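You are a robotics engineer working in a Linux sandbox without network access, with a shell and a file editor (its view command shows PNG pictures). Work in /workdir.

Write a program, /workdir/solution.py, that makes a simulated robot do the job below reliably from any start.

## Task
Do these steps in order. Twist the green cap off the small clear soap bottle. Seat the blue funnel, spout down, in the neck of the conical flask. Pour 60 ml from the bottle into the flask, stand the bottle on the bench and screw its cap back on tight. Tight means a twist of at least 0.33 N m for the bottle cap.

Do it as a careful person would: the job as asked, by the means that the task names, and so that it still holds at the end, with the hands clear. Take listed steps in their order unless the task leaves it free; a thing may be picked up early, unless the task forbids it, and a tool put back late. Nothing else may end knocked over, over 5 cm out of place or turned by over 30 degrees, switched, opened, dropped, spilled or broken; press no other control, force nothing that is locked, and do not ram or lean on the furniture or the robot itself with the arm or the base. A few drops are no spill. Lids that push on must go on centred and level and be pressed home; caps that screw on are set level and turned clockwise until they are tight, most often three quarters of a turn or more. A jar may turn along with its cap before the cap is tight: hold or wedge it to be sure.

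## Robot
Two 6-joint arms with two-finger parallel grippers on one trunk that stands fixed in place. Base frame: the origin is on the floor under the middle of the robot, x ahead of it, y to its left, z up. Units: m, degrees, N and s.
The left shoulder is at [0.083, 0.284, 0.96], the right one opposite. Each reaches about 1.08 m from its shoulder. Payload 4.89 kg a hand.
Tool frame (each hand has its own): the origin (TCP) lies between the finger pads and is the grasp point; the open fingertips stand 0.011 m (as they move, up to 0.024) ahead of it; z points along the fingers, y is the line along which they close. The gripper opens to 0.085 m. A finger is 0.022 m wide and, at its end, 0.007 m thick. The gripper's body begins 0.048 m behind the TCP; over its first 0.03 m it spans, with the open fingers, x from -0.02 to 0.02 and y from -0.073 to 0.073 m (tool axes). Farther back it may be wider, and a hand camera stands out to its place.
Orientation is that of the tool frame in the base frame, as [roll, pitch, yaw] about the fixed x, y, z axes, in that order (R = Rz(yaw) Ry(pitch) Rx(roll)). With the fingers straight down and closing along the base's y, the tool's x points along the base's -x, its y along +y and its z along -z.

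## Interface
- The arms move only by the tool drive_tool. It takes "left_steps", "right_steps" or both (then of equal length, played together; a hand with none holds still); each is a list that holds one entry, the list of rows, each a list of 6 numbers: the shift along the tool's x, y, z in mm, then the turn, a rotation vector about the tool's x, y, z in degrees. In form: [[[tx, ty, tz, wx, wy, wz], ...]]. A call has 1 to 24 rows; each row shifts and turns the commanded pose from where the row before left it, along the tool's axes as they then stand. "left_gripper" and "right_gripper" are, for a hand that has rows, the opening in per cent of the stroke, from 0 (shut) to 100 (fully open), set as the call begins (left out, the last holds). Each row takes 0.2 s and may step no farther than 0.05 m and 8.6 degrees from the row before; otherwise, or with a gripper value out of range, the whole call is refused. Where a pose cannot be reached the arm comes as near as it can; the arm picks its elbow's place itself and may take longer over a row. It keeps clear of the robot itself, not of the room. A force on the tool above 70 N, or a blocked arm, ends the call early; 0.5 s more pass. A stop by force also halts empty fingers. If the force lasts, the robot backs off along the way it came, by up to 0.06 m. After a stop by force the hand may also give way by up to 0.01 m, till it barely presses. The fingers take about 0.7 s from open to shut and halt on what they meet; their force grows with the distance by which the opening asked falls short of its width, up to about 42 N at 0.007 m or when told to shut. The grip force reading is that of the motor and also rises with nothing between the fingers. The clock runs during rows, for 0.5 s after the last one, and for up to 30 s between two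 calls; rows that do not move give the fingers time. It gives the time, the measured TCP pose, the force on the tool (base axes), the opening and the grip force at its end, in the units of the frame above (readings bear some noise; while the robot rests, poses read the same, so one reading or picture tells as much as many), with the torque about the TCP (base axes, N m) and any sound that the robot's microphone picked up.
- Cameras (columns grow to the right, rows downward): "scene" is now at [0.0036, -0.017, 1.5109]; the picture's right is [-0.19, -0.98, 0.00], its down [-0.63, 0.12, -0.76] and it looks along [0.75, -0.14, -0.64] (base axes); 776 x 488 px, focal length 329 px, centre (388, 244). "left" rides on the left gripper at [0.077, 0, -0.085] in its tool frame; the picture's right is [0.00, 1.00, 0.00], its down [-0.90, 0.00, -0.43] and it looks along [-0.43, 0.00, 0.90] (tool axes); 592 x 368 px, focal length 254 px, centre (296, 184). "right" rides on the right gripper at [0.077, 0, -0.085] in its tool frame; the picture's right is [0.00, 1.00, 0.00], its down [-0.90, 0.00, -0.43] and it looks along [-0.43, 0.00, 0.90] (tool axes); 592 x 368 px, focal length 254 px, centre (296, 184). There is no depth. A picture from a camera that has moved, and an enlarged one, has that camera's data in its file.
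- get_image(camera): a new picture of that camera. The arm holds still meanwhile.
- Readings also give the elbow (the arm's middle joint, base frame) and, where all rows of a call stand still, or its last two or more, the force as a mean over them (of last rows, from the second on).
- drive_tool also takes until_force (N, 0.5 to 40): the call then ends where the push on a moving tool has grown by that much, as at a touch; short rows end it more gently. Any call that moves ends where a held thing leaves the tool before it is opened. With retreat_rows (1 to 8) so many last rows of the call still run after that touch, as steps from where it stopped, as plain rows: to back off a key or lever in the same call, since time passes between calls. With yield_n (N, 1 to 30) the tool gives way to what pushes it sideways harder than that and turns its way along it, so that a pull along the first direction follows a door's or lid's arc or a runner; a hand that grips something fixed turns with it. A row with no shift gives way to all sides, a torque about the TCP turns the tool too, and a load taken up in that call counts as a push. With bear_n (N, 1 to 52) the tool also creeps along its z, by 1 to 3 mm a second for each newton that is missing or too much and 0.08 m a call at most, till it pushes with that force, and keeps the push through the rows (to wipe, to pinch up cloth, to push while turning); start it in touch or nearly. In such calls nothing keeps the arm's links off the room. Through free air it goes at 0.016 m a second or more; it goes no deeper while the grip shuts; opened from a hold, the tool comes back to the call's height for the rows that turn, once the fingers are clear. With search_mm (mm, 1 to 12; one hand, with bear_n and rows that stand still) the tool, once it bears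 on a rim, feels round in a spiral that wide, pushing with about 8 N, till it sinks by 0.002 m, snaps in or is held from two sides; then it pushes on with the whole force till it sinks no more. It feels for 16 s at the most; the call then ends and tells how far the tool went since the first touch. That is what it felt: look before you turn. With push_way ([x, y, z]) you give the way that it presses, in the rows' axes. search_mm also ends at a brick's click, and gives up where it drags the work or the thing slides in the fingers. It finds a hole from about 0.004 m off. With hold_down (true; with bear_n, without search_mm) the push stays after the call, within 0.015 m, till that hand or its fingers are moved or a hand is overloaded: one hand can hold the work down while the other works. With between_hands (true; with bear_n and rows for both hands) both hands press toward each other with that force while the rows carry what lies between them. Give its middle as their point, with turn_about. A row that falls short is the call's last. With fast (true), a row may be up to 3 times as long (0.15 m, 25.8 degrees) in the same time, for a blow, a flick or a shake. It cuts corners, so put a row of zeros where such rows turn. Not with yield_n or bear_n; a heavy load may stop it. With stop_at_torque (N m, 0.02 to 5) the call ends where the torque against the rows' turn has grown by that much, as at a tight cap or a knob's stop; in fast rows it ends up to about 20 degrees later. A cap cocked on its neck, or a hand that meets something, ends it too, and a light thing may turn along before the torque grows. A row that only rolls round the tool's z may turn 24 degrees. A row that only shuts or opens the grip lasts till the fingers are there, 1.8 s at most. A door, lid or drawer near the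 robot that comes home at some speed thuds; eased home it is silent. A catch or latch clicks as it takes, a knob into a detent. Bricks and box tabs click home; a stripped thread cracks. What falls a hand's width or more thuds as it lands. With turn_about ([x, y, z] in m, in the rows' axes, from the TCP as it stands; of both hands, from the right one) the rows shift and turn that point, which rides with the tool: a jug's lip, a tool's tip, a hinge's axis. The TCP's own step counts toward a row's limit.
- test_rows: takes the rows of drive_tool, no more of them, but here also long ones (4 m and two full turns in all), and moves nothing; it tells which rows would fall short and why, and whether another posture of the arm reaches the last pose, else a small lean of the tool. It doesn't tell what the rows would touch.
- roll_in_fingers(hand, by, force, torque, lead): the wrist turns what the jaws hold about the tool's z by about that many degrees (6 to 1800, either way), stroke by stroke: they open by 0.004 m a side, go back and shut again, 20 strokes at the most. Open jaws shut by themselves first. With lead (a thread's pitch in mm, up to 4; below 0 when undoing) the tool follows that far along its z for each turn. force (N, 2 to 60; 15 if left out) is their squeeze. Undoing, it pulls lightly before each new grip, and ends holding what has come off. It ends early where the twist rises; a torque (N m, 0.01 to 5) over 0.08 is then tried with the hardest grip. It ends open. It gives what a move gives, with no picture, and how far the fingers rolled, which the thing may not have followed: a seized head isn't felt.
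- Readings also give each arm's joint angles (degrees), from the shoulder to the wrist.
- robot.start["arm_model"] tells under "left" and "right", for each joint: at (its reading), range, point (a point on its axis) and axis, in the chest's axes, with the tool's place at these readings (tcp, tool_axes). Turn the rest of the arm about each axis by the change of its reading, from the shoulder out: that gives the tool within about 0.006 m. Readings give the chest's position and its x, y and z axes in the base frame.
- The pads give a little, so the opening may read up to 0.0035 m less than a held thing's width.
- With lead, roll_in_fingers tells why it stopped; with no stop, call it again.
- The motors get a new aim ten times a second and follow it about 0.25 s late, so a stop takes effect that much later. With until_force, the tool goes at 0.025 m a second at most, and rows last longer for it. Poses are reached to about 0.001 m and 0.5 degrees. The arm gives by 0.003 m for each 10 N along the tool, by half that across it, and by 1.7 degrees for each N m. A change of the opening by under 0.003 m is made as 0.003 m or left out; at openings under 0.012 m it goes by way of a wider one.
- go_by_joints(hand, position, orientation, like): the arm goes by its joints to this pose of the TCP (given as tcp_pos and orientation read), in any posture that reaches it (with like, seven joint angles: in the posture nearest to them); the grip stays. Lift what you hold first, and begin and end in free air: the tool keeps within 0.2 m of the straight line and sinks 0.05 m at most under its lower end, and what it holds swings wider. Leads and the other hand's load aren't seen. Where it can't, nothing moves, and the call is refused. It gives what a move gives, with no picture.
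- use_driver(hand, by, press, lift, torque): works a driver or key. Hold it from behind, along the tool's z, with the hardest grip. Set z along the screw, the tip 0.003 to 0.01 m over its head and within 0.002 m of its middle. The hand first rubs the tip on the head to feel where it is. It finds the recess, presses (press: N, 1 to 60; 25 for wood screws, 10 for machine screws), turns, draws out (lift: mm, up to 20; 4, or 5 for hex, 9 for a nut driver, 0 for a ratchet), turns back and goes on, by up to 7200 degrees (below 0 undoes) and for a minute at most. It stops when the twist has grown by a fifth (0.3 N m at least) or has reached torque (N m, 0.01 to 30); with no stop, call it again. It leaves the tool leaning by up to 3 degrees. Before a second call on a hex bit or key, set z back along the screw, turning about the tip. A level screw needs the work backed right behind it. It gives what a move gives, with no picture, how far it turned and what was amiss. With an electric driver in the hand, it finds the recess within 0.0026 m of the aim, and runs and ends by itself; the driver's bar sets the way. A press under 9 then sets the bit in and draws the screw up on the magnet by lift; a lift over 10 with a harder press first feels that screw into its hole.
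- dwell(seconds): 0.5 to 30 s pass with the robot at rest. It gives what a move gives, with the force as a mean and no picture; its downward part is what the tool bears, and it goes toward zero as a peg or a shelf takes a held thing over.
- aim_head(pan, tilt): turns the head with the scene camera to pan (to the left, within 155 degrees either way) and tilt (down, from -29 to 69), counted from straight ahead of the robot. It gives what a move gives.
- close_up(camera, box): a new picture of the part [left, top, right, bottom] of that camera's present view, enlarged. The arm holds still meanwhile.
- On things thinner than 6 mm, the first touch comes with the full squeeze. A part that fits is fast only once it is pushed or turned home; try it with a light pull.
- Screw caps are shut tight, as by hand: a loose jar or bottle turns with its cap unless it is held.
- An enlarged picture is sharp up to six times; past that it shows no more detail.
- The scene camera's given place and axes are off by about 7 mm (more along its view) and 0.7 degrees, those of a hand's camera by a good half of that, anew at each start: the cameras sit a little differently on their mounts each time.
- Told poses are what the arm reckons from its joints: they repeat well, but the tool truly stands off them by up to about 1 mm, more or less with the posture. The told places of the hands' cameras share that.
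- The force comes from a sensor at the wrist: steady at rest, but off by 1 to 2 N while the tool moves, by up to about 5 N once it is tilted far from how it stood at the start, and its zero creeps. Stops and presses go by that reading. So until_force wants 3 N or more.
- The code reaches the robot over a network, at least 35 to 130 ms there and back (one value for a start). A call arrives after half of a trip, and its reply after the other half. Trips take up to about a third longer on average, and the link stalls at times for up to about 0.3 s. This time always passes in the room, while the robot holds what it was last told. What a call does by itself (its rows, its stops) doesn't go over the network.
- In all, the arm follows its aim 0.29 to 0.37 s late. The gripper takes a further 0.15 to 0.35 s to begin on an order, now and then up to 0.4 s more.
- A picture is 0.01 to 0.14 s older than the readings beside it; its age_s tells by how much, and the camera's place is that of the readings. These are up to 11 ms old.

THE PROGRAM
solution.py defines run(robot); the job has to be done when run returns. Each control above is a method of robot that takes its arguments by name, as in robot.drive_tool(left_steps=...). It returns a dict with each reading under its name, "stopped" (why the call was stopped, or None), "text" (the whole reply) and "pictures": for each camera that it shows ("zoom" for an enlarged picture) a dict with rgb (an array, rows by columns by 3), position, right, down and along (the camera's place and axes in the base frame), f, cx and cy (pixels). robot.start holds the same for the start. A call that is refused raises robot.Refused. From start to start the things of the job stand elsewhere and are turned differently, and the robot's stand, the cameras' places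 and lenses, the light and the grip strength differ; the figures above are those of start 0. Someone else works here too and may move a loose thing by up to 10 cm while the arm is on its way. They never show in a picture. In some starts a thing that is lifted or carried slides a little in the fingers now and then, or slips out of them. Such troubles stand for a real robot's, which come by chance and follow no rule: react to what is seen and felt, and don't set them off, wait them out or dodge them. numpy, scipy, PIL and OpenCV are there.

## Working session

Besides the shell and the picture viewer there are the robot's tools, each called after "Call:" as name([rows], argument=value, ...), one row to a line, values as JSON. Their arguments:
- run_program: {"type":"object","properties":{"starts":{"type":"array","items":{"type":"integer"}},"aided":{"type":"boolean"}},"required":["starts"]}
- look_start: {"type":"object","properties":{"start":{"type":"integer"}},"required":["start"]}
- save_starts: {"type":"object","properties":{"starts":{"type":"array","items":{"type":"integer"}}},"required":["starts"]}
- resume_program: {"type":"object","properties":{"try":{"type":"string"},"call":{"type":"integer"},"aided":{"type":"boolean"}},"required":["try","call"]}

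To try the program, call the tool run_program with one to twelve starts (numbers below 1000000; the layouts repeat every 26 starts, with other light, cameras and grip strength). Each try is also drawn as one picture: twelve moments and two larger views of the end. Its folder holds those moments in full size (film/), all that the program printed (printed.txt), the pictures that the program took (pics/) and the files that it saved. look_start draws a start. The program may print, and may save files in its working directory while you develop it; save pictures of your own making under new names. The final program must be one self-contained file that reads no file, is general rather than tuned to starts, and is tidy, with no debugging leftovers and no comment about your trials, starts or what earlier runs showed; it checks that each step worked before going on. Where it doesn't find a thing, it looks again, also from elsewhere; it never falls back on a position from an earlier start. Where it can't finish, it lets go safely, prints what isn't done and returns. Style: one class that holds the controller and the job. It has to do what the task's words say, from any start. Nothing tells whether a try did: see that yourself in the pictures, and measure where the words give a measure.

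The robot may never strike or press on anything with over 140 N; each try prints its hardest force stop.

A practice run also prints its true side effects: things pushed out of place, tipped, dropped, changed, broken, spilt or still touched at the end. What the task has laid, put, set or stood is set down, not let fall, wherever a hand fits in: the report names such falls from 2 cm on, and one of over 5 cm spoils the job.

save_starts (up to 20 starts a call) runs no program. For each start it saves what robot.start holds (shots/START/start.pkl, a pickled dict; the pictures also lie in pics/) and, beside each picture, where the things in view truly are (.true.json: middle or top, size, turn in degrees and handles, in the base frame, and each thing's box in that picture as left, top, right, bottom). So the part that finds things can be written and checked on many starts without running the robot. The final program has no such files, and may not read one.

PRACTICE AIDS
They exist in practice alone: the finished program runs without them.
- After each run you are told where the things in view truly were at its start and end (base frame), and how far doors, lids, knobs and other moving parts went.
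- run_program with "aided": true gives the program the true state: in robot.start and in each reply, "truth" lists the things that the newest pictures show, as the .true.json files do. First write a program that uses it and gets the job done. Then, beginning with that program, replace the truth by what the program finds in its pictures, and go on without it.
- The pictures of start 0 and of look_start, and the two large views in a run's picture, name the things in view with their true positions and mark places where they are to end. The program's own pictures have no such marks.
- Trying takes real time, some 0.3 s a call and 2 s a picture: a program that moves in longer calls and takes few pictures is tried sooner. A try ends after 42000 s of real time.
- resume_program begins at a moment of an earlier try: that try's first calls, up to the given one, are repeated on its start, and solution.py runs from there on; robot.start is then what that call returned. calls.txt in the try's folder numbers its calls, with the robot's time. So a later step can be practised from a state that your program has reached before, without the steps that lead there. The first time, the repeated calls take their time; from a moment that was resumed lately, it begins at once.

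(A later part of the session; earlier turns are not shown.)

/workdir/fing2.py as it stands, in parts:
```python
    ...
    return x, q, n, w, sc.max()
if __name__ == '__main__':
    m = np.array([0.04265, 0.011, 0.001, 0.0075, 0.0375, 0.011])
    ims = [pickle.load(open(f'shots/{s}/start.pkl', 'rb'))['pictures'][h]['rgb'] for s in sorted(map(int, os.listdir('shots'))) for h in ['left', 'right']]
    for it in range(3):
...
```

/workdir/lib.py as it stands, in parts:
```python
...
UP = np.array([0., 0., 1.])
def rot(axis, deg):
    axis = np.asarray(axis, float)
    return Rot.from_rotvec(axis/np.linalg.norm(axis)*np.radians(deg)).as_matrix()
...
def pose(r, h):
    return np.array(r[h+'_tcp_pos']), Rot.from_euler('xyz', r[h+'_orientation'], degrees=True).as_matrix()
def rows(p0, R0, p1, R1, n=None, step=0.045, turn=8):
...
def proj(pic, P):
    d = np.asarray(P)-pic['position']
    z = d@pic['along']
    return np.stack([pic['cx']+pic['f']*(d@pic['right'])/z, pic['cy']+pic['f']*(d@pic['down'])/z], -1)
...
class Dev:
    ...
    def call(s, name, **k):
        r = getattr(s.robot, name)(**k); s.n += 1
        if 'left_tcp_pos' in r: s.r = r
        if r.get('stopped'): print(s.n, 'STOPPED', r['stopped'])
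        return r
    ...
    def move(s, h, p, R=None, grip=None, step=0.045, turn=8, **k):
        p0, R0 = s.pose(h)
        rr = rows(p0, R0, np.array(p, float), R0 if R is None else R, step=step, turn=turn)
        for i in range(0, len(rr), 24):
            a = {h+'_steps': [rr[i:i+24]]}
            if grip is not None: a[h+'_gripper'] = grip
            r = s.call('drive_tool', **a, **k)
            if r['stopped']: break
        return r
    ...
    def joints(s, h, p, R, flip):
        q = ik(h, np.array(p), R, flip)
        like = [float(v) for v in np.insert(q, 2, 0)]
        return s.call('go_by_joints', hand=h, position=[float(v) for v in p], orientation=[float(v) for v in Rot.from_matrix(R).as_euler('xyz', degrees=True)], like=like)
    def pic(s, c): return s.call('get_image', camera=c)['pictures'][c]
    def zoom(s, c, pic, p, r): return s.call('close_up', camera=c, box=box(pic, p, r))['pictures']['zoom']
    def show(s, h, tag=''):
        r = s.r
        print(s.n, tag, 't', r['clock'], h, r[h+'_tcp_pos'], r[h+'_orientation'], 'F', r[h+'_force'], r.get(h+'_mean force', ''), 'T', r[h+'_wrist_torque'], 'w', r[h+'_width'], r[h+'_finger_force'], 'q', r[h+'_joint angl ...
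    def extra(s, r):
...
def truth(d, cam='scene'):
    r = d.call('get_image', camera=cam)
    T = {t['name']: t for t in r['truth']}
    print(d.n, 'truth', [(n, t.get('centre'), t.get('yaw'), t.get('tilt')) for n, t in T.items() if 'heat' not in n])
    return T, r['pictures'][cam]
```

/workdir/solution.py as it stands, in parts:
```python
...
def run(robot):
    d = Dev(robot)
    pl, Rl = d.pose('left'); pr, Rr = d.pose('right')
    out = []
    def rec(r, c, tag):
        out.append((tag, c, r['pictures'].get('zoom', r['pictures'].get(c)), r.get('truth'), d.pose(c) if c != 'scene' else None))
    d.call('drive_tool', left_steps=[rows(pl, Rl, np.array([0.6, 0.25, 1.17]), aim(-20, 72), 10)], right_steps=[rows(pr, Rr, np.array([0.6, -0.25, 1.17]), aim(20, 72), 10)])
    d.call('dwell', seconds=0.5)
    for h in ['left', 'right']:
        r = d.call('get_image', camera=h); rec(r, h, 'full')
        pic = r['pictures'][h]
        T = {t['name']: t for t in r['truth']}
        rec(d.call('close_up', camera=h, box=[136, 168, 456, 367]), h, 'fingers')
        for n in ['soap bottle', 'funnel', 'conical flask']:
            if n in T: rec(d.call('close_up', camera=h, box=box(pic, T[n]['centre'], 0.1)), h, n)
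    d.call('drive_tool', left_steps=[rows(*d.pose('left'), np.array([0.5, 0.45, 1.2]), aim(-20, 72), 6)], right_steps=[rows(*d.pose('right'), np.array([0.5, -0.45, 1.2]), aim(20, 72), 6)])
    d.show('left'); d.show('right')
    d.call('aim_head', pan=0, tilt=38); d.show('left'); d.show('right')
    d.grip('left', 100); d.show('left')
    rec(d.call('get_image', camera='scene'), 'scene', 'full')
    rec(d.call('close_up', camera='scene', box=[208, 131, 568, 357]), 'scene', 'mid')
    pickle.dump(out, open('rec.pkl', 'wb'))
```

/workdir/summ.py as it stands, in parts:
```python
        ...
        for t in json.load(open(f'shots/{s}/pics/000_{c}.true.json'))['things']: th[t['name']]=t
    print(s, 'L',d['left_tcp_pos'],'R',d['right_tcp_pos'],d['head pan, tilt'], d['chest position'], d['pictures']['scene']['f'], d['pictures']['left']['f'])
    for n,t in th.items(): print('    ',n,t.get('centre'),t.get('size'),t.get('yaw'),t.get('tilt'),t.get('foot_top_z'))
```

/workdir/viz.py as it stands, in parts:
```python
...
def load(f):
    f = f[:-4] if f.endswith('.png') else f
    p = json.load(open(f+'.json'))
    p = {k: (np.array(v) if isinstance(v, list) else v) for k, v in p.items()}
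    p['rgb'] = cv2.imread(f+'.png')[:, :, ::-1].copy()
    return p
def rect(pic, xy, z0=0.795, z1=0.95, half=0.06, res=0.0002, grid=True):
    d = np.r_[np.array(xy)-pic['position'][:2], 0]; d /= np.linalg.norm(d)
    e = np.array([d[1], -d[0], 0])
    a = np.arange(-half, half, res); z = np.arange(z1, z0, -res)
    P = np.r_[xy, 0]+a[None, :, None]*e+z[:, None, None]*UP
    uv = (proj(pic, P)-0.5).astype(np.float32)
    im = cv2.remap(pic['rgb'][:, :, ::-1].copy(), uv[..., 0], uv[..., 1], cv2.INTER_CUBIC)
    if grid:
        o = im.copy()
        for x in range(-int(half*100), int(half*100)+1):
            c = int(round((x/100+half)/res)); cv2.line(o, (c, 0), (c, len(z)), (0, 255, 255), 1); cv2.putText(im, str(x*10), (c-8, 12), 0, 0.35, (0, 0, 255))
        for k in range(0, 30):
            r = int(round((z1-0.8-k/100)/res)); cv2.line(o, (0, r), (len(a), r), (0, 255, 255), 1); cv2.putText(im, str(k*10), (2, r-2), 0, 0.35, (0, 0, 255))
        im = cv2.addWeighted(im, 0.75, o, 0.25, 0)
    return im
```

View /workdir/tmp/m.png

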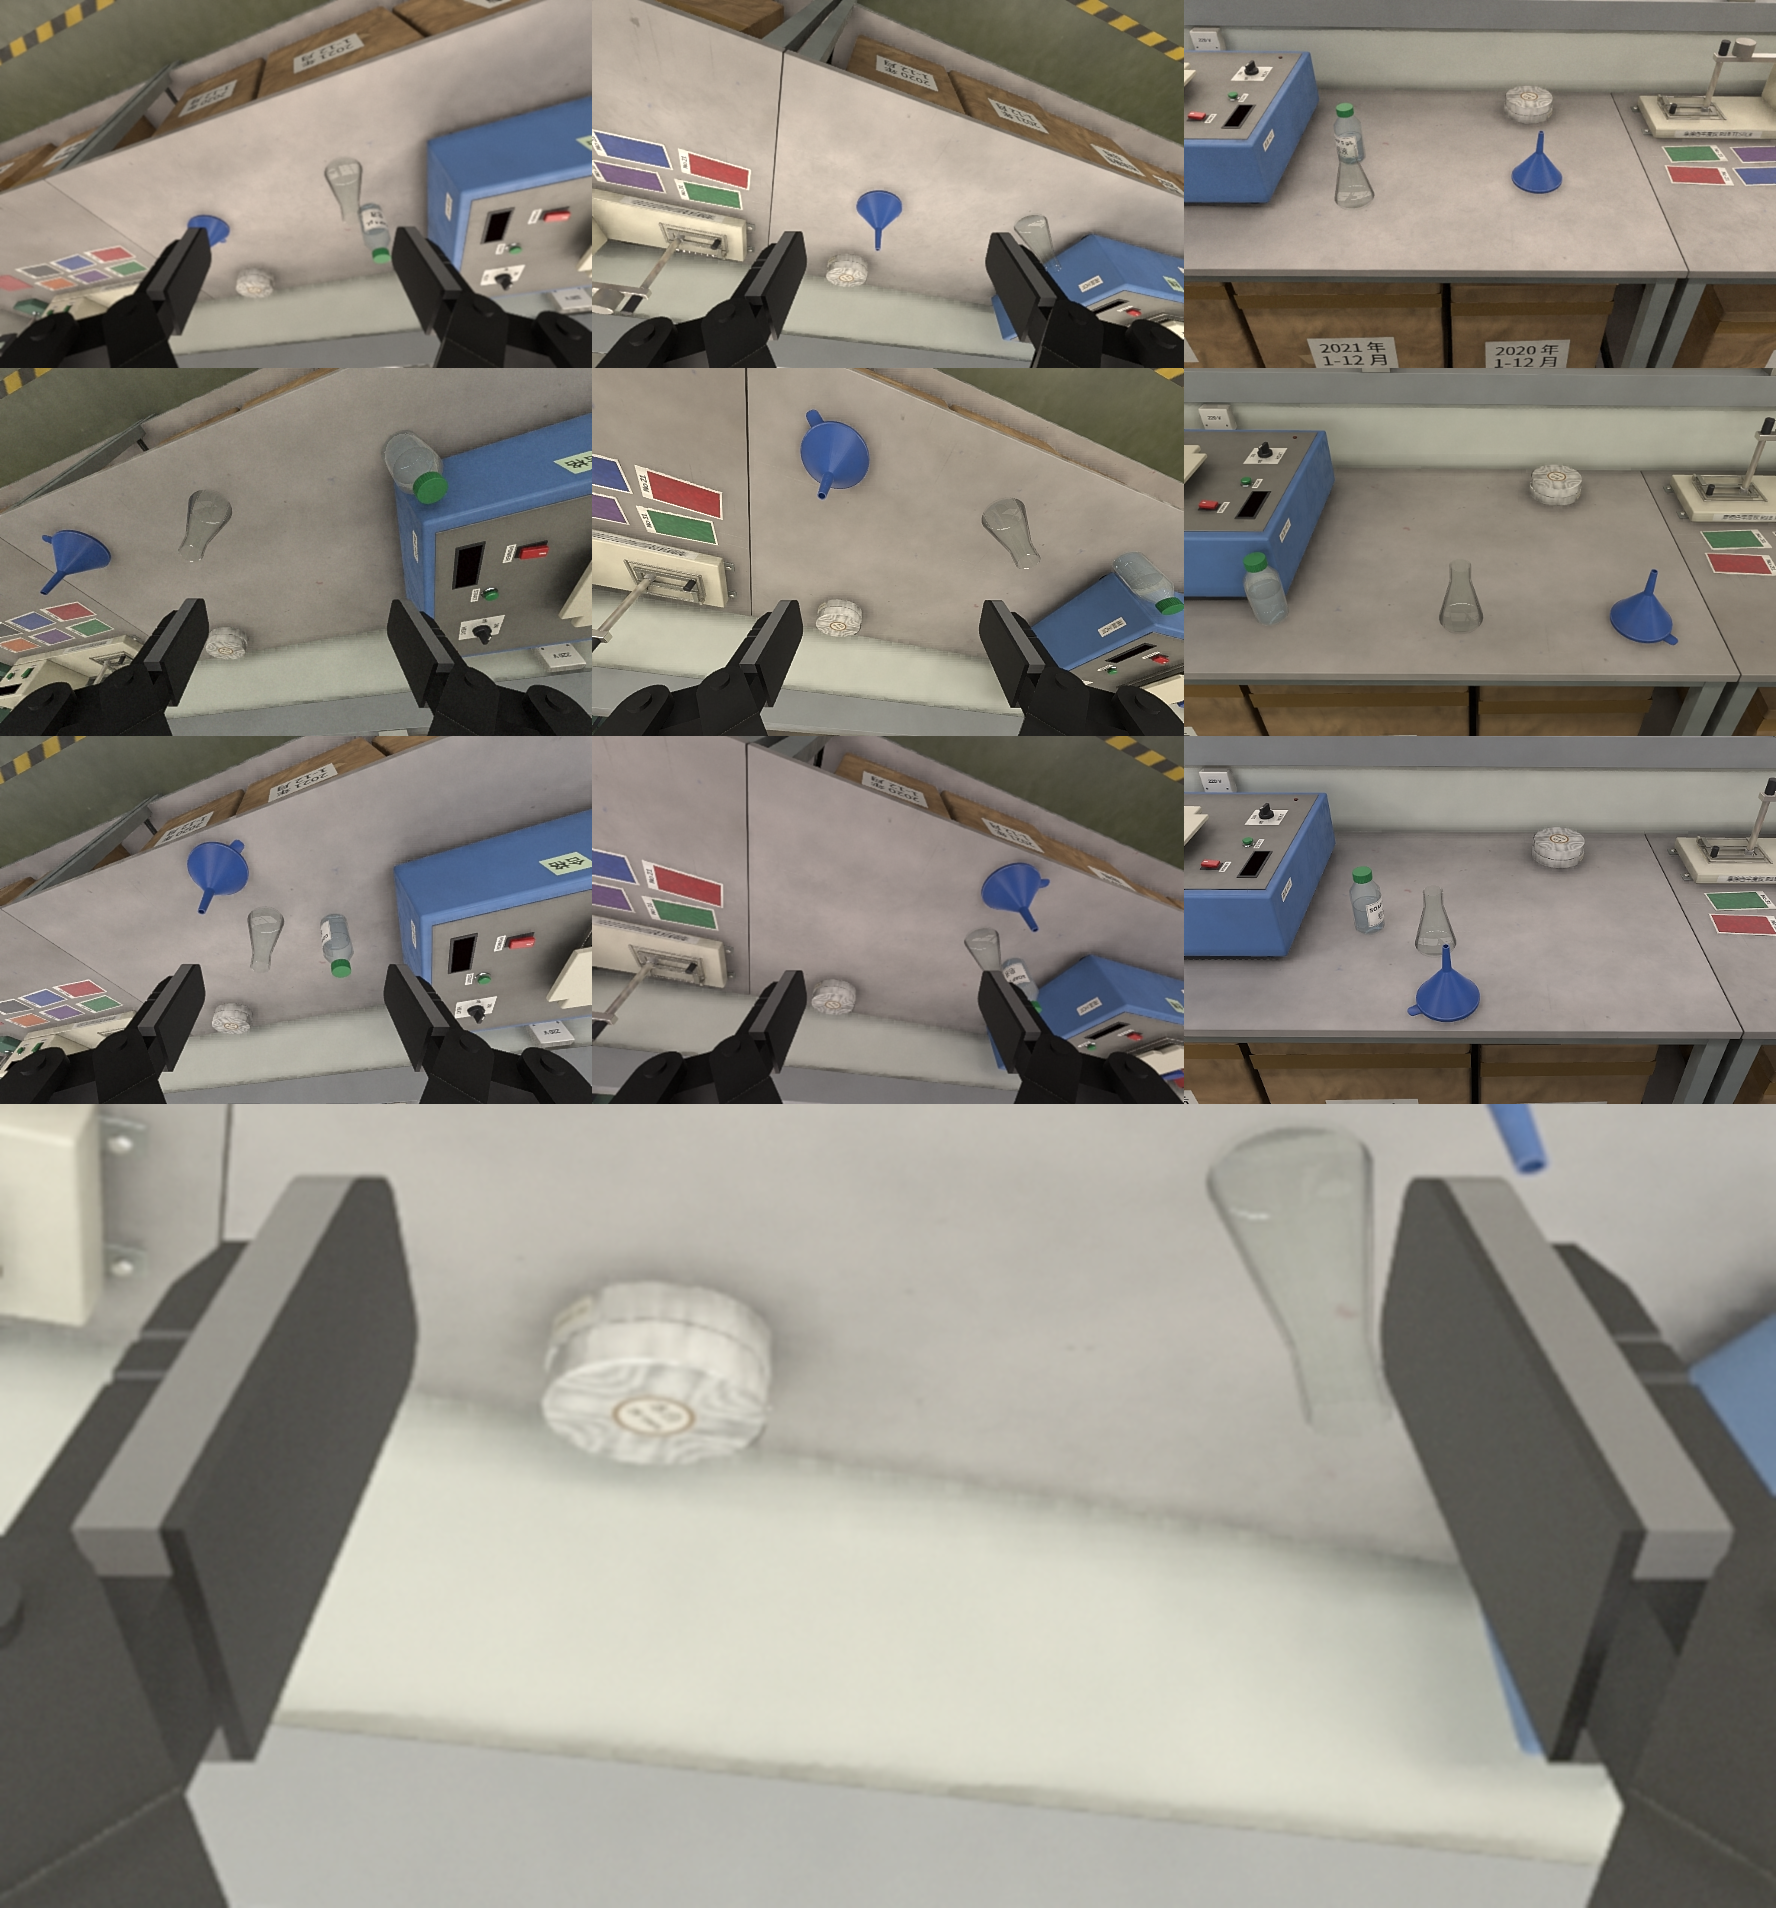

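```bash
cd /workdir; cat > joint.py <<'E'
from viz import *
import pickle, os, glob
from scipy.ndimage import gaussian_filter, map_coordinates
from scipy.optimize import least_squares
from scipy.sparse import lil_matrix
def outline(profile, o, a, eye, step=0.003):
    """silhouette points as (segment, fraction, azimuth) + normals"""
    r, s = np.array(profile).T
    d = eye-o; H = d@a; e1 = d-H*a; D = np.linalg.norm(e1); e1 /= D; e2 = np.cross(a, e1)
    L = np.hypot(np.diff(r), np.diff(s)); nr, ns = np.diff(s)/L, -np.diff(r)/L
    out = []
    for i in range(len(L)):
        if abs(nr[i]) > 1e-6:
            c = (nr[i]*r[i]+ns[i]*(s[i]-H))/(nr[i]*D)
            if abs(c) < 1:
                for t in (np.arange(int(L[i]/step))+0.5)/max(1, int(L[i]/step)):
                    for sg in (1, -1): out.append((i, t, sg*np.arccos(c), nr[i], ns[i]))
        if i and nr[i-1]*ns[i]-ns[i-1]*nr[i] > 0:
            k = max(12, int(2*np.pi*r[i]/step))
            for ph in np.arange(k)*2*np.pi/k:
                f0, f1 = [nr[j]*(r[i]-D*np.cos(ph))+ns[j]*(s[i]-H) for j in (i-1, i)]
                if f0*f1 < 0: out.append((i, 0, ph, abs(f1)*nr[i-1]+abs(f0)*nr[i], abs(f1)*ns[i-1]+abs(f0)*ns[i]))
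    out = np.array(out); i = out[:, 0].astype(int); t = out[:, 1]
    rad = np.cos(out[:, 2:3])*e1+np.sin(out[:, 2:3])*e2
    P = o+(r[i]+(r[i+1]-r[i])*t)[:, None]*rad+(s[i]+(s[i+1]-s[i])*t)[:, None]*a
    N = out[:, 3:4]*rad+out[:, 4:5]*a
    v = P-eye; v /= np.linalg.norm(v, axis=1)[:, None]
    Q = P[:, None]+np.linspace(-0.12, 0.12, 81)[None, :, None]*v[:, None]-o
    sq = Q@a; rq = np.linalg.norm(Q-sq[..., None]*a, axis=2)
    ok = ~(rq < np.interp(sq, s[1:-1], r[1:-1], 0, 0)-0.0004).any(1)
    return i[ok], t[ok], rad[ok], N[ok]
def pts(profile, o, a, O):
    r, s = np.array(profile).T; i, t, rad, N = O
    return o+(r[i]+(r[i+1]-r[i])*t)[:, None]*rad+(s[i]+(s[i+1]-s[i])*t)[:, None]*a
def chan(rgb, kind):
    L = np.log(gaussian_filter(rgb.astype(np.float32), (0.7, 0.7, 0))+12)
    return {'blue': L[..., 2]-L[..., 0], 'green': L[..., 1]-(L[..., 0]+L[..., 2])/2, 'dark': -L.mean(2), 'lin': -np.exp(L).mean(2)/100}[kind]
def samp(I, uv): return map_coordinates(I, [uv[..., 1]-0.5, uv[..., 0]-0.5], order=1, mode='nearest')
def edges(I, uv, n, R, full):
    t = np.arange(-R-1, R+1.01, 0.5)
    v = samp(I, uv[:, None]+n[:, None]*t[None, :, None])
    g = v[:, :-4]-v[:, 4:]; t = t[2:-2]
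    k = np.clip((g*np.exp(-0.5*(t/R)**2)).argmax(1), 1, len(t)-2); i = np.arange(len(k))
    a, b, c = g[i, k-1], g[i, k], g[i, k+1]
    off = t[k]+0.5*np.clip((a-c)/(2*np.minimum(a-2*b+c, -1e-6)), -1, 1)
    ins = (uv[:, 0] > 3) & (uv[:, 1] > 3) & (uv[:, 0] < I.shape[1]-3) & (uv[:, 1] < I.shape[0]-3)
    return uv+n*off[:, None], np.clip(b/full, 0, 1)*ins
T0 = np.array([0.077, 0, -0.085]); c_, s_ = 0.90276, 0.43017
M0 = np.column_stack([[0, 1, 0], [-c_, 0, -s_], [-s_, 0, c_]])
def view(pic, p, x, tool=False):
    M = np.column_stack([pic['right'], pic['down'], pic['along']]); R = M@M0.T
    if tool: R, p = np.eye(3), np.zeros(3)
    M = R@Rot.from_rotvec(x[3:6]).as_matrix()@M0
    return dict(position=p+R@(T0+x[:3]), right=M[:, 0], down=M[:, 1], along=M[:, 2], f=pic['f'], cx=pic['cx'], cy=pic['cy'])
# finger: tip z, tilt, inner y, plate inner, plate outer, length, x half
def segs(m):
    w, zt, tilt, e4, e5, Lp, xb, dz = m
    S = [((0.011, 0.003, 0), (0.011, 0.007, 0), (0, 0, -1)),
         ((0.006, 0, dz), (-0.005, 0, dz), (0, 0, -1)),
         ((-xb, 0, -0.007), (-xb, 0, -0.034), (1, 0, 0)),
         ((0.011, e4, -0.004), (0.011, e4, -0.035), (0, -1, 0)),
         ((0.011, e5, -0.014), (0.011, e5, -0.034), (0, 1, 0)),
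         ((0.011, 0.003, -Lp), (0.011, 0.007, -Lp), (0, 0, -1))]
    A, B, D = [np.array([q[i] for q in S], float) for i in range(3)]
    Rt = rot([1, 0, 0], np.degrees(tilt)); A = A@Rt.T+[0, w, zt]; B = B@Rt.T+[0, w, zt]
    t = np.linspace(0, 1, 8)[None, :, None]
    P = (A[:, None]*(1-t)+B[:, None]*t).reshape(-1, 3); Tn = np.repeat(B-A, 8, 0); D = np.repeat(D, 8, 0)
    mir = np.array([1, -1, 1])
    return np.r_[P, P*mir], np.r_[Tn, Tn*mir], np.r_[D, D*mir], A, B
def fnorm(k, P, Tn, D):
    N = np.cross(P-k['position'], Tn); N *= -np.sign((N*D).sum(1))[:, None]
    return inorm(k, N)
def inorm(k, N):
    n = np.c_[N@k['right'], N@k['down']]; return n/np.linalg.norm(n, axis=1)[:, None]
def shapes(g):
    return {'funnel': [(0, 0), (g[0], 0), (g[0], g[1]), (g[2], g[3]), (g[4], 0.125), (0, 0.125)],
            'soap bottle': [(0, g[5]), (g[6], g[5]), (g[6], g[7]), (0, g[7])],
            'conical flask': [(0, 0), (g[8], 0), (g[9], g[10]), (g[11], g[12]), (g[11], 0.135), (0, 0.135)]}
KIND = {'funnel': ('blue', 0.3), 'soap bottle': ('green', 0.15), 'conical flask': ('dark', 0.08)}
if __name__ == '__main__':
    m = np.array([0.0425, 0.011, 0, 0.0025, 0.008, 0.0375, 0.0105, 0])
    g = np.array([0.0572, 0.005, 0.0083, 0.072, 0.0059, 0.123, 0.0187, 0.141, 0.039, 0.042, 0.005, 0.0187, 0.098])
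    cams = []
    for f in sorted(glob.glob('runs/007_*/rec.pkl')):
        R = pickle.load(open(f, 'rb'))
        for h in ['left', 'right']:
            rs = [r for r in R if r[1] == h]; T = {t['name']: t for t in rs[0][3]}
            C = dict(p=rs[0][4][0], f=rs[1][2], obs=[], name=f+h); C['I'] = chan(C['f']['rgb'], 'lin')
            for r in rs[2:]:
                t = T[r[0]]; o = np.r_[t['centre'][:2], 0.8]
                if r[0] == 'funnel': o[:2] -= 0.01*np.array([np.cos(np.radians(t['yaw'])), np.sin(np.radians(t['yaw']))])
                C['obs'].append((r[0], r[2], o, chan(r[2]['rgb'], KIND[r[0]][0])))
            P, Tn, D, _, _ = segs(m); k = view(C['f'], 0, np.zeros(6), True); n = fnorm(k, P, Tn, D)
            G = np.mgrid[-14:14.1:1, -12:12.1:1, -14:14.1:1].reshape(3, -1).T/1000
            U = proj(k, P[None]-G[:, None]); I = gaussian_filter(chan(C['f']['rgb'], 'dark'), 2)
            sc = np.clip(samp(I, U-2*n)-samp(I, U+2*n), -0.2, 0.2).mean(1)
            C['x'] = np.r_[G[sc.argmax()], 0, 0, 0]; cams.append(C)
    for it, (Rf, Ro) in enumerate([(5, 0), (3, 0), (3, 14), (2, 8), (2, 4), (2, 3)]):
        for C in cams:
            P, Tn, D, _, _ = segs(m); k = view(C['f'], 0, C['x'], True); n = fnorm(k, P, Tn, D)
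            C['fe'] = (n,)+edges(C['I'], proj(k, P), n, Rf, 0.1); C['oe'] = []
            for name, pic, o, I in (C['obs'] if Ro else []):
                k = view(pic, C['p'], C['x']); O = outline(shapes(g)[name], o, UP, k['position']); n = inorm(k, O[3])
                q, w = edges(I, proj(k, pts(shapes(g)[name], o, UP, O)), n, Ro, KIND[name][1])
                C['oe'].append((name, pic, o, O, n, q, w))
        def res(C, x, m, g, split=False):
            n, q, w = C['fe']; k = view(C['f'], 0, x, True)
            out = [w*((proj(k, segs(m)[0])-q)*n).sum(1)/0.25]
            for name, pic, o, O, n, q, w in C['oe']:
                out.append(0.3*w*((proj(view(pic, C['p']+x[6:9], x), pts(shapes(g)[name], o, UP, O))-q)*n).sum(1))
            out.append(np.r_[x[:3]/0.004, x[3:6]/0.006, x[6:9]/0.0005])
            return out if split else np.concatenate(out)
        X = np.array([np.r_[C['x'], 0, 0, 0][:9] for C in cams]); m0, g0 = m.copy(), g.copy(); K = len(m)+len(g)
        def F(v):
            return np.concatenate([res(C, v[K+9*i:K+9*i+9], v[:len(m)], v[len(m):K]) for i, C in enumerate(cams)]+[(v[:K]-np.r_[m0, g0])/np.where(np.arange(K) == 2, 0.03, 0.0005)])
        sizes = [len(res(C, X[i], m, g)) for i, C in enumerate(cams)]; S = lil_matrix((sum(sizes)+K, K+9*len(cams)), dtype=int); S[:, :K] = 1; a = 0
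        for i, n_ in enumerate(sizes): S[a:a+n_, K+9*i:K+9*i+9] = 1; a += n_
        v = np.r_[m, g, X.ravel()]
        from scipy.optimize._numdiff import approx_derivative
        for _ in range(4):
            r = F(v); J = approx_derivative(F, v, method='2-point', abs_step=1e-6, sparsity=S.tocsr()).toarray()
            W = 1/np.sqrt(1+(r/1.0)**2); W[-K:] = 1
            for e in np.cumsum(sizes): W[e-9:e] = 1
            A = J*W[:, None]; v = v-np.linalg.solve(A.T@A, A.T@(r*W))
        m, g, X = v[:len(m)], v[len(m):K], v[K:].reshape(-1, 9)
        for C, x in zip(cams, X): C['x'] = x
        print(it, 'm', (m*1e3).round(2), 'g', (g*1e3).round(2), flush=True)
    U = np.array([1e3]*3+[57.3]*3+[1e3]*3)
    print('mean', (X.mean(0)*U).round(2), 'sd', (X.std(0)*U).round(2))
    print((0.25*np.median([res(C, C['x'], m, g, True)[0] for C in cams], 0)).reshape(12, 8).round(2)[:6])
    E = []
    for C in cams:
        oe, C['oe'] = C['oe'], []
        x = least_squares(lambda x: res(C, x, m, g), C['x'], loss='cauchy', x_scale=0.001).x; E.append((x-C['x'])[:6])
    print('finger-only error: mean', (np.mean(E, 0)*U[:6]).round(2), 'sd', (np.std(E, 0)*U[:6]).round(2))
    print(segs(m)[3].round(5)*1e3, segs(m)[4].round(5)*1e3)
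E
time python3 joint.py
```

```text
0 m [42.9  10.4  -0.91  1.79  6.97 37.6  10.63  2.75] g [ 57.2   5.    8.3  72.    5.9 123.   18.7 141.   39.   42.    5.   18.7
  98. ]
1 m [43.01  9.93 -0.43  1.64  6.82 37.71 10.9   3.11] g [ 57.2   5.    8.3  72.    5.9 123.   18.7 141.   39.   42.    5.   18.7
  98. ]
2 m [42.8   8.95 -0.86  1.58  6.73 37.5  10.86  3.22] g [ 57.21   5.38   8.04  70.96   5.18 122.59  18.26 139.6   36.85  41.77
   6.71  18.67  99.45]
3 m [42.71  8.54 -1.    1.56  6.69 37.37 10.84  3.27] g [ 57.17   5.61   8.18  70.71   5.09 122.65  18.35 139.55  33.91  41.81
   6.63  18.69 100.17]
4 m [42.66  8.34 -0.87  1.56  6.68 37.33 10.81  3.25] g [ 57.12   5.82   8.2   70.74   5.15 122.79  18.35 139.7   32.39  41.74
   7.25  18.76 100.35]
5 m [42.68  8.36 -0.72  1.56  6.69 37.34 10.82  3.24] g [ 57.08   6.     8.17  70.83   5.22 122.87  18.35 139.77  31.92  41.71
   7.72  18.8  100.34]
mean [ 0.11 -0.3   0.5   0.02  0.04 -0.09 -0.02  0.18 -0.01] sd [3.04 2.06 3.65 0.23 0.25 0.24 0.26 0.42 0.19]
[[-0.01 -0.04 -0.04 -0.05 -0.04  0.    0.55  1.99]
 [ 0.02  0.01  0.   -0.02  0.    0.    0.02 -0.  ]
 [ 0.03 -0.02  0.04 -0.01 -0.04 -0.01 -0.05 -0.05]
 [ 0.04 -0.01 -0.02  0.01  0.   -0.01 -0.01  0.  ]
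 [ 0.04  0.06  0.03 -0.14 -0.01 -0.01  0.    0.  ]
 [ 0.43 -0.23  0.    0.    0.    0.    0.    0.  ]]
finger-only error: mean [ 0.    0.04  0.    0.01 -0.    0.01] sd [0.12 0.17 0.13 0.05 0.09 0.06]
[[ 11.    45.68   8.36]
 [  6.    42.68  11.6 ]
 [-10.82  42.68   1.36]
 [ 11.    44.24   4.36]
 [ 11.    49.36  -5.65]
 [ 11.    45.65 -28.99]] [[ 11.    49.68   8.35]
 [ -5.    42.68  11.6 ]
 [-10.82  42.66 -25.64]
 [ 11.    44.22 -26.64]
 [ 11.    49.35 -25.65]
 [ 11.    49.65 -28.99]]
real	0m14.019s
user	0m16.018s
sys	0m0.575s
```

```bash
cd /workdir; cat > job.py <<'E'
"""Uncap the soap bottle, seat the funnel in the flask, pour 60 ml through it and cap the bottle again."""
from types import SimpleNamespace

import cv2
import numpy as np
from numpy.linalg import norm
from scipy.ndimage import map_coordinates
from scipy.spatial.transform import Rotation

AHEAD, LEFT, UP = np.eye(3)
BENCH = 0.8
SIDE = {'left': -1, 'right': 1}
OTHER = {'left': 'right', 'right': 'left'}

# The things are bodies of revolution: (radius, height) along their own axes, in m.
SHAPES = {
    'bottle': [(0, 0), (0.0305, 0), (0.0305, 0.096), (0.015, 0.121), (0.015, 0.138), (0, 0.138)],
    'cap': [(0, 0), (0.01835, 0), (0.01835, 0.017), (0, 0.017)],
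    'funnel': [(0, 0), (0.0571, 0), (0.0571, 0.006), (0.0082, 0.0708), (0.0052, 0.125), (0, 0.125)],
    'flask': [(0, 0), (0.033, 0), (0.0417, 0.0075), (0.0188, 0.1003), (0.0188, 0.135), (0, 0.135)],
}
CAP_SEAT = 0.1228
FUNNEL_SEAT = 0.1955
CONE = 37.0
DARK, GREEN, BLUE = range(3)
TINT = {'bottle': DARK, 'flask': DARK, 'cap': GREEN, 'funnel': BLUE}

# A hand camera's nominal place and axes in the tool frame, and the edges of an open finger (mm)
# by which its real mounting is measured: from, to, and the way to the darker side.
EYE = np.array([0.077, 0, -0.085])
EYE_AXES = np.array([[0, -0.90276, -0.43017], [1, 0, 0], [0, -0.43017, 0.90276]])
FINGER_EDGES = np.array([
    [(11, 45.2, 8.36), (11, 48.4, 8.36), (0, 0, -1)],
    [(6, 42.68, 11.6), (-5, 42.68, 11.6), (0, 0, -1)],
    [(-10.82, 42.68, 1.4), (-10.82, 42.66, -25.6), (1, 0, 0)],
    [(11, 44.24, 4.4), (11, 44.22, -26.6), (0, -1, 0)],
    [(11, 49.36, -5.6), (11, 49.35, -25.6), (0, 1, 0)],
    [(11, 46.2, -29), (11, 48.6, -29), (0, 0, -1)]]) / 1000

# Balls (x, y, z, radius) that wrap the gripper's body, its camera and the last wrist link.
HAND_BALLS = np.array([
    (0, 0.05, -0.062, 0.025), (0, -0.05, -0.062, 0.025), (0, 0, -0.066, 0.024), (0, 0, -0.095, 0.041),
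    (0, 0, -0.13, 0.041), (0, 0, -0.165, 0.042), (0, 0, -0.2, 0.044), (0, 0, -0.242, 0.047),
    (0, 0, -0.265, 0.044), (0.084, 0, -0.102, 0.026), (0.053, 0, -0.102, 0.015)])


class SoapJob:
    """Controller for the two arms and the job that they do."""

    def __init__(self, robot):
        self.robot = robot
        self.read = robot.start
        self.model = robot.start['arm_model']
        self.head = robot.start['pictures']['scene']
        self.mount = {camera: (np.zeros(3), np.eye(3)) for camera in ('scene', 'left', 'right')}
        self.things = {}
        self.held = {'left': None, 'right': None}
        self.capped = True
        self.seated = False
        self.edge = 0.5
        self.machine = None
        self.tab = None

    # ------------------------------------------------------------------ geometry

    @staticmethod
    def unit(v):
        return np.asarray(v, float) / norm(v)

    def turn(self, axis, degrees):
        return Rotation.from_rotvec(self.unit(axis) * np.radians(degrees)).as_matrix()

    def angle(self, a, b):
        return np.degrees(np.arctan2(norm(np.cross(a, b)), a @ b))

    def frame(self, axis, toward):
        """Axes whose z is `axis` and whose x leans to `toward`."""
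        z = self.unit(axis)
        y = self.unit(np.cross(z, toward))
        return np.column_stack([np.cross(y, z), y, z])

    def aim(self, azimuth, pitch, roll=0):
        """Tool axes with the fingers pitched down; at roll 0 the camera hangs below them."""
        return self.turn(UP, azimuth) @ self.turn(LEFT, 90 + pitch) @ self.turn(UP, roll)

    def level(self, azimuth):
        return self.turn(UP, azimuth) @ AHEAD

    def where(self, name):
        """Origin and axis of a thing, in the base frame."""
        if name == 'cap' and self.capped:
            origin, axis = self.where('bottle')
            return origin + CAP_SEAT * axis, axis
        for hand, load in self.held.items():
            if load and load.name == name:
                p, R = self.pose(hand)
                return p + R @ load.origin, R @ load.axis
        return self.things[name]

    def put(self, name, origin, axis):
        """Notes where a thing has been seen."""
        if name == 'cap' and self.capped:
            name, origin = 'bottle', origin - CAP_SEAT * axis
        for hand, load in self.held.items():
            if load and load.name == name:
                p, R = self.pose(hand)
                load.origin, load.axis = R.T @ (origin - p), R.T @ axis
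                return
        self.things[name] = (origin, axis)

    def middle(self, name):
        origin, axis = self.where(name)
        return origin + axis * SHAPES[name][-1][1] / 2

    # ------------------------------------------------------------------ the arms' reach and room

    def pose(self, hand):
        angles = self.read[hand + '_orientation']
        return np.array(self.read[hand + '_tcp_pos']), Rotation.from_euler('xyz', angles, degrees=True).as_matrix()

    def flip(self, hand):
        """1 in the wrist's usual posture; -1 in the one that keeps it over level fingers."""
        return 1 if self.read[hand + '_joint angles'][5] > 0 else -1

    def base(self, hand):
        return np.array(self.read['chest position']) + self.model[hand]['point'][0]

    def bearing(self, hand, p):
        way = p - self.base(hand)
        return np.degrees(np.arctan2(way[1], way[0]))

    def posture(self, hand, p, R, flip):
        """Joint angles and link directions for a tool pose; `fits` tells if the arm can take it."""
        side, z = SIDE[hand], R[:, 2]
        wrist = p - 0.242 * z - self.base(hand)
        heading = np.arctan2(wrist[1], wrist[0]) - side * np.arcsin(min(1, 0.134 / norm(wrist[:2])))
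        out = np.array([np.cos(heading), np.sin(heading), 0])
        across = np.array([-out[1], out[0], 0])
        link = -flip * self.unit(np.cross(across, z))
        far, high = (wrist - 0.1 * link) @ out, wrist[2] - 0.1 * link[2]
        elbow = np.arccos(np.clip((far ** 2 + high ** 2 - 0.425 ** 2 - 0.392 ** 2) / (2 * 0.425 * 0.392), -1, 1))
        lean = np.arctan2(far, high) - np.arctan2(0.392 * np.sin(elbow), 0.425 + 0.392 * np.cos(elbow))
        joints = np.degrees([side * heading, lean, 0, elbow, lean + elbow - np.arctan2(link @ out, link[2]) + np.pi / 2,
                             flip * np.arccos(np.clip(side * across @ z, -1, 1)),
                             side * np.arctan2(link @ R[:, 1], -link @ R[:, 0])])
        joints[4] = (joints[4] + 76) % 360 - 76
        low, top = np.array(self.model[hand]['range']).T
        spare = np.array([3, 3, 0, 6, 3, 3, 2])
        fits = np.all((joints >= low + spare) & (joints <= top - spare)) and abs(joints[5]) > 12
        return SimpleNamespace(joints=joints, fits=fits, link=link, inward=side * across,
                               elbow=self.base(hand) + 0.425 * (np.sin(lean) * out + np.cos(lean) * UP))

    def hand_balls(self, hand, width=None):
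        """Balls round the gripper, in its tool frame."""
        half = (self.read[hand + '_width'] if width is None else width) / 2
        ahead = 0.013 * (1 - (half / 0.0426) ** 3)
        fingers = [(0, s * (half + y), z + ahead, r) for s in (1, -1)
                   for y, z, r in ((0.004, 0, 0.012), (0.008, -0.018, 0.014), (0.016, -0.038, 0.018))]
        return np.vstack([fingers, HAND_BALLS])

    def load_balls(self, hand):
        """Small balls on the skin of what a hand holds, in its tool frame."""
        load = self.held[hand]
        if not load:
            return np.zeros((0, 4))
        radius, height = np.array(SHAPES[load.name][1:-1]).T
        heights = np.linspace(0, height[-1], 7)
        x, y, z = self.frame(load.axis, LEFT + 0.3 * AHEAD).T
        ring = np.array([np.cos(a) * x + np.sin(a) * y for a in np.arange(10) * np.pi / 5])
        skin = load.origin + heights[:, None, None] * z + np.interp(heights, height, radius)[:, None, None] * ring
        return np.c_[skin.reshape(-1, 3), np.full(70, 0.004)]

    def arm_balls(self, hand, p, R, arm, width=None):
        """Balls round the whole arm in the base frame."""
        tool = self.hand_balls(hand, width)
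        knee = p - 0.242 * R[:, 2] - 0.1 * arm.link
        balls = [(*(knee + 0.05 * arm.link), 0.042), (*(knee - 0.02 * arm.link), 0.046)]
        balls += [(*(knee - k * arm.inward), 0.044) for k in (0.05, 0.1, 0.145)]
        balls += [(*(arm.elbow + t * (knee - 0.127 * arm.inward - arm.elbow)), 0.046) for t in np.arange(0.15, 1, 0.14)]
        balls += [(*(arm.elbow + k * arm.inward), 0.07) for k in (0.03, 0.14)]
        balls += [(*(arm.elbow + t * (self.base(hand) - arm.elbow) + 0.138 * arm.inward), 0.06) for t in (0.2, 0.4, 0.6)]
        return np.vstack([np.c_[p + tool[:, :3] @ R.T, tool[:, 3]], balls])

    def standing_balls(self, hand):
        p, R = self.pose(hand)
        return self.arm_balls(hand, p, R, self.posture(hand, p, R, self.flip(hand)))

    def gap(self, name, points):
        """Distance of points from a thing; below zero inside it."""
        origin, axis = self.where(name)
        shape = np.array(SHAPES[name], float)
        height = (points - origin) @ axis
        flat = np.c_[norm(points - origin - height[:, None] * axis, axis=1), height]
        start, run = shape[:-1], np.diff(shape, axis=0)
        t = np.clip(((flat[:, None] - start) * run).sum(2) / (run ** 2).sum(1), 0, 1)
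        distance = norm(flat[:, None] - start - t[..., None] * run, axis=2).min(1)
        inside = flat[:, 0] < np.interp(height, shape[1:-1, 1], shape[1:-1, 0], 0, 0)
        return np.where(inside, -distance, distance)

    def room(self, hand, poses, flip=None, skip=(), width=None):
        """Least clearance of an arm and its load over these poses; -1 if one is out of reach."""
        arms, loads = [], []
        load = self.load_balls(hand)
        for p, R in poses:
            arm = self.posture(hand, p, R, flip or self.flip(hand))
            if not arm.fits:
                return -1
            arms.append(self.arm_balls(hand, p, R, arm, width))
            loads.append(np.c_[p + load[:, :3] @ R.T, load[:, 3]])
        arms = np.vstack(arms)
        balls = np.vstack([arms, *loads])
        centres, radii = balls[:, :3], balls[:, 3]
        over_bench = np.hypot(np.maximum(self.edge - arms[:, 0], 0), np.maximum(arms[:, 2] - BENCH, 0)) - arms[:, 3]
        gaps = [over_bench + 0.015]
        if self.machine is not None:
            outside = np.c_[self.machine - centres[:, :2], centres[:, 2] - BENCH - 0.2]
            gaps.append(norm(np.maximum(outside, 0), axis=1) - radii)
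        in_hand = [item.name for item in (self.held[hand],) if item]
        gaps += [self.gap(name, centres) - radii for name in self.things if name not in (*skip, *in_hand)]
        if 'arm' not in skip:
            other = self.standing_balls(OTHER[hand])
            gaps.append(norm(centres[:, None] - other[:, :3], axis=2) - radii[:, None] - other[:, 3])
        return min(g.min() for g in gaps)

    def line(self, hand, start, end, flip=None, step=0.04, swing=7):
        """Poses along a straight way on which the last joint turns evenly, so that it never winds up."""
        (p0, R0), (p1, R1) = start, end
        flip = flip or self.flip(hand)
        roll0, roll1 = (self.posture(hand, p, R, flip).joints[6] for p, R in (start, end))
        normal = np.cross(R0[:, 2], R1[:, 2]) + 1e-9 * R0[:, 0]
        bend = self.angle(R0[:, 2], R1[:, 2])
        count = int(max(norm(p1 - p0) / step, bend / swing, abs(roll1 - roll0) / swing)) + 1
        while True:
            poses = [start]
            for t in np.arange(1, count) / count:
                p, R = p0 + t * (p1 - p0), self.turn(normal, t * bend) @ R0
                roll = roll0 + t * (roll1 - roll0) - self.posture(hand, p, R, flip).joints[6]
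                poses.append((p, R @ self.turn(UP, SIDE[hand] * roll)))
            poses.append(end)
            worst = min(np.trace(a[1].T @ b[1]) for a, b in zip(poses, poses[1:]))
            if np.degrees(np.arccos(np.clip((worst - 1) / 2, -1, 1))) < swing + 1 or count > 150:
                return poses[1:]
            count = int(count * 1.3) + 1

    def chain(self, hand, stops, flip=None, **pace):
        return [pose for a, b in zip(stops, stops[1:]) for pose in self.line(hand, a, b, flip, **pace)]

    def cruise(self, hand, p, R, flip=None, extra=0):
        """The pose over `p` from which on the hand and its load pass above the things, drawn in if need be."""
        flip = flip or self.flip(hand)
        load = self.load_balls(hand)
        balls = self.arm_balls(hand, p, R, self.posture(hand, p, R, flip))[:22]
        balls = np.vstack([balls, np.c_[p + load[:, :3] @ R.T, load[:, 3]]])
        rise = BENCH + 0.17 + extra - (balls[:, 2] - balls[:, 3]).min()
        high = p + UP * max(rise, 0)
        for _ in range(12):
            if rise <= 0 or self.posture(hand, high, R, flip).joints[3] > 16:
                break
            high = high - 0.01 * self.level(self.bearing(hand, p))
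        return high, R

    # ------------------------------------------------------------------ moving

    def call(self, control, **arguments):
        try:
            reply = getattr(self.robot, control)(**arguments)
        except self.robot.Refused as refusal:
            raise RuntimeError(f'{control} was refused: {refusal}')
        if 'left_tcp_pos' in reply:
            self.read = reply
        return reply

    def follow(self, hand, poses, opening=None, **options):
        """Drives a hand through poses. Returns True if a touch or a twist that was asked for ended it."""
        p, R = self.pose(hand)
        for first in range(0, len(poses), 24):
            rows = []
            for p1, R1 in poses[first:first + 24]:
                rows.append([*map(float, R.T @ (p1 - p) * 1000),
                             *map(float, Rotation.from_matrix(R.T @ R1).as_rotvec(degrees=True))])
                p, R = p1, R1
            if opening is not None:
                options[hand + '_gripper'] = opening
            stopped = self.call('drive_tool', **{hand + '_steps': [rows]}, **options)['stopped']
            self.check_loads()
            if stopped and ('until_force' in options or 'stop_at_torque' in options):
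                return True
            if stopped:
                raise RuntimeError(f'the {hand} arm stopped: {stopped}')
        reached, turned = self.pose(hand)
        if norm(reached - p) > 0.015 or self.angle(turned[:, 2], R[:, 2]) > 5:
            raise RuntimeError(f'the {hand} arm fell short')
        return False

    def check_loads(self):
        for hand, load in self.held.items():
            if load and load.width > 0.005 and self.read[hand + '_width'] < load.width - 0.004:
                self.things[load.name] = self.where(load.name)
                self.held[hand] = None
                raise RuntimeError(f'the {load.name} slipped out of the {hand} hand')

    def go(self, hand, p, R=None, step=0.03, swing=6, **options):
        here = self.pose(hand)
        return self.follow(hand, self.line(hand, here, (p, here[1] if R is None else R), step=step, swing=swing), **options)

    def trim(self, hand, p, R):
        """Takes out what is left of the error after a move."""
        for _ in range(3):
            at, turned = self.pose(hand)
            if norm(at - p) < 0.0004 and Rotation.from_matrix(turned.T @ R).magnitude() < 0.005:
                break
            self.follow(hand, [(p, R)] * 2)

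    def creep(self, hand, p, R=None, force=6):
        """A slow move that is not meant to touch anything."""
        if self.go(hand, p, R, step=0.005, until_force=force):
            raise RuntimeError(f'the {hand} hand met something')

    def travel(self, hand, p, R, opening=None):
        """Goes up, across above the things, and down to a pose."""
        here, goal = self.pose(hand), (p, R)
        pace = dict(step=0.03, swing=6) if self.held[hand] else {}
        wanted = min(0.035, self.room(hand, [here]) - 0.003, self.room(hand, [goal]) - 0.003)
        best, most = None, -1
        for extra in (0, 0.06, 0.12, -0.04, 0.2):
            for inward in (0, 0.1):
                rise, descent = self.cruise(hand, *here, extra=extra), self.cruise(hand, *goal, extra=extra)
                stops = [here, rise, descent, goal]
                if inward:
                    stops[2:2] = [(q - inward * AHEAD, S) for q, S in (rise, descent)]
                path = self.chain(hand, stops, **pace)
                room = self.room(hand, path)
                if room > most:
                    best, most = path, room
                if most >= max(wanted, 0):
                    self.follow(hand, best, opening)
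                    return
        if most < min(0.005, wanted) or most == -1:
            raise RuntimeError(f'no free way for the {hand} arm')
        self.follow(hand, best, opening)

    def lookout(self, hand, flip):
        side = SIDE[hand]
        return np.array([0.55, -0.36 * side, 1.2]), self.aim(30 * side, 65) if flip > 0 else self.aim(20 * side, 15, 180)

    def park(self, hand, flip=None):
        """Takes a hand to its lookout beside the work, and there into the wrist posture asked for."""
        p, R = self.lookout(hand, self.flip(hand))
        at, turned = self.pose(hand)
        if norm(at - p) > 0.01 or np.trace(turned.T @ R) < 2.99:
            self.travel(hand, p, R)
        if flip and flip != self.flip(hand):
            p, R = self.lookout(hand, flip)
            self.call('go_by_joints', hand=hand, position=p.tolist(),
                      orientation=Rotation.from_matrix(R).as_euler('xyz', degrees=True).tolist(),
                      like=self.posture(hand, p, R, flip).joints.tolist())
            if flip != self.flip(hand):
                raise RuntimeError(f'the {hand} wrist did not turn over')

    def fingers(self, hand, opening):
        self.follow(hand, [self.pose(hand)] * 2, opening)
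        return self.read[hand + '_width']

    def take(self, hand, name, least, most):
        """Shuts the fingers on a thing and checks its width."""
        origin, axis = self.where(name)
        width = self.fingers(hand, 0)
        if not least <= width <= most:
            raise RuntimeError(f'the {hand} fingers shut to {width:.4f} m, not on the {name}')
        p, R = self.pose(hand)
        self.held[hand] = SimpleNamespace(name=name, origin=R.T @ (origin - p), axis=R.T @ axis, width=width)

    def let_go(self, hand, opening):
        load = self.held[hand]
        p, R = self.pose(hand)
        self.things[load.name] = (p + R @ load.origin, R @ load.axis)
        self.held[hand] = None
        self.fingers(hand, opening)

    # ------------------------------------------------------------------ seeing

    def camera(self, name, picture=None):
        """A camera's true place and axes, and its picture as darkness, greenness and blueness."""
        shift, twist = self.mount[name]
        told = picture or (self.head if name == 'scene' else self.robot.start['pictures'][name])
        axes = np.column_stack([told['right'], told['down'], told['along']])
        eye = np.array(told['position'])
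        if name != 'scene':
            p, R = self.pose(name)
            eye, axes = p + R @ EYE, axes if picture else R @ EYE_AXES
        view = SimpleNamespace(name=name, eye=eye + axes @ shift, axes=axes @ twist, f=told['f'], rgb=told['rgb'],
                               centre=np.array([told['cx'], told['cy']]), size=np.array(told['rgb'].shape[1::-1]))
        if picture:
            red, green, blue = np.log(cv2.GaussianBlur(told['rgb'].astype(np.float32), (0, 0), 0.8) + 12).transpose(2, 0, 1)
            view.tints = np.stack([-(red + green + blue) / 0.24, (green - (red + blue) / 2) / 0.12, (blue - red) / 0.25])
        return view

    @staticmethod
    def project(view, points):
        seen = (points - view.eye) @ view.axes
        return view.centre + view.f * seen[..., :2] / np.maximum(seen[..., 2:], 1e-3)

    def picture(self, name, box=None):
        if box is None:
            picture = self.call('get_image', camera=name)['pictures'][name]
            if name == 'scene':
                self.head = picture
        else:
            picture = self.call('close_up', camera=name, box=[int(v) for v in box])['pictures']['zoom']
        return self.camera(name, picture)

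    def close_up(self, name, point, radius):
        """An enlarged picture of a ball of space, or None if that camera does not see it."""
        view = self.camera(name)
        depth = (point - view.eye) @ view.axes[:, 2]
        centre = self.project(view, point)
        if depth < 0.03 or np.any(centre < 5) or np.any(centre > view.size - 5):
            return None
        stretch = norm(point - view.eye) / depth
        half = np.clip(view.f * radius * stretch / depth, view.size[1] / 12, view.size[1] / 2) * view.size / view.size[1]
        corner = np.clip(centre - half, 0, view.size - 2 * half)
        return self.picture(name, [*corner, *(corner + 2 * half)])

    def hidden(self, name, point):
        """Whether an arm stands between a camera and a point."""
        eye = self.camera(name).eye
        balls = np.vstack([self.standing_balls(hand) for hand in SIDE if hand != name])
        way = point - eye
        t = np.clip((balls[:, :3] - eye) @ way / (way @ way), 0, 1)
        return np.any((norm(eye + t[:, None] * way - balls[:, :3], axis=1) < 0.8 * balls[:, 3]) & (t < 0.97))

    def outline(self, name, origin, axis, eye):
        """Points and outward normals of a thing's outline as seen from `eye`, and the tint that shows it."""
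        r, s = np.array(SHAPES[name]).T
        high = (eye - origin) @ axis
        x, y, _ = self.frame(axis, eye - origin).T
        far = (eye - origin) @ x
        length = np.hypot(np.diff(r), np.diff(s))
        out, up = np.diff(s) / length, -np.diff(r) / length
        step = length.sum() / 70
        marks = []
        for i in range(len(length)):
            cosine = (out[i] * r[i] + up[i] * (s[i] - high)) / (out[i] * far + 1e-12)
            if abs(cosine) < 1:
                count = max(1, int(length[i] / step))
                marks += [(r[i] + t * (r[i + 1] - r[i]), s[i] + t * (s[i + 1] - s[i]), sign * np.arccos(cosine), out[i], up[i])
                          for t in (np.arange(count) + 0.5) / count for sign in (1, -1)]
            if i and out[i - 1] * up[i] > up[i - 1] * out[i]:
                for a in np.linspace(0, 2 * np.pi, max(12, int(2 * np.pi * r[i] / step)), endpoint=False):
                    before, after = (out[j] * (r[i] - far * np.cos(a)) + up[j] * (s[i] - high) for j in (i - 1, i))
                    if before * after < 0:
                        marks.append((r[i], s[i], a, abs(after) * out[i - 1] + abs(before) * out[i],
                                      abs(after) * up[i - 1] + abs(before) * up[i]))
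        radius, height, around, outward, upward = np.array(marks).T[..., None]
        radial = np.cos(around) * x + np.sin(around) * y
        points, normals = origin + radius * radial + height * axis, outward * radial + upward * axis
        rays = (points - eye) / norm(points - eye, axis=1)[:, None]
        probes = points[:, None] + np.linspace(-1, 1, 61)[:, None] * s[-1] * rays[:, None] - origin
        along = probes @ axis
        covered = norm(probes - along[..., None] * axis, axis=2) < np.interp(along, s[1:-1], r[1:-1], 0, 0) - 0.0004
        free = ~covered.any(1)
        return points[free], normals[free], np.full(free.sum(), TINT[name])

    @staticmethod
    def flat_normals(view, normals):
        flat = normals @ view.axes[:, :2]
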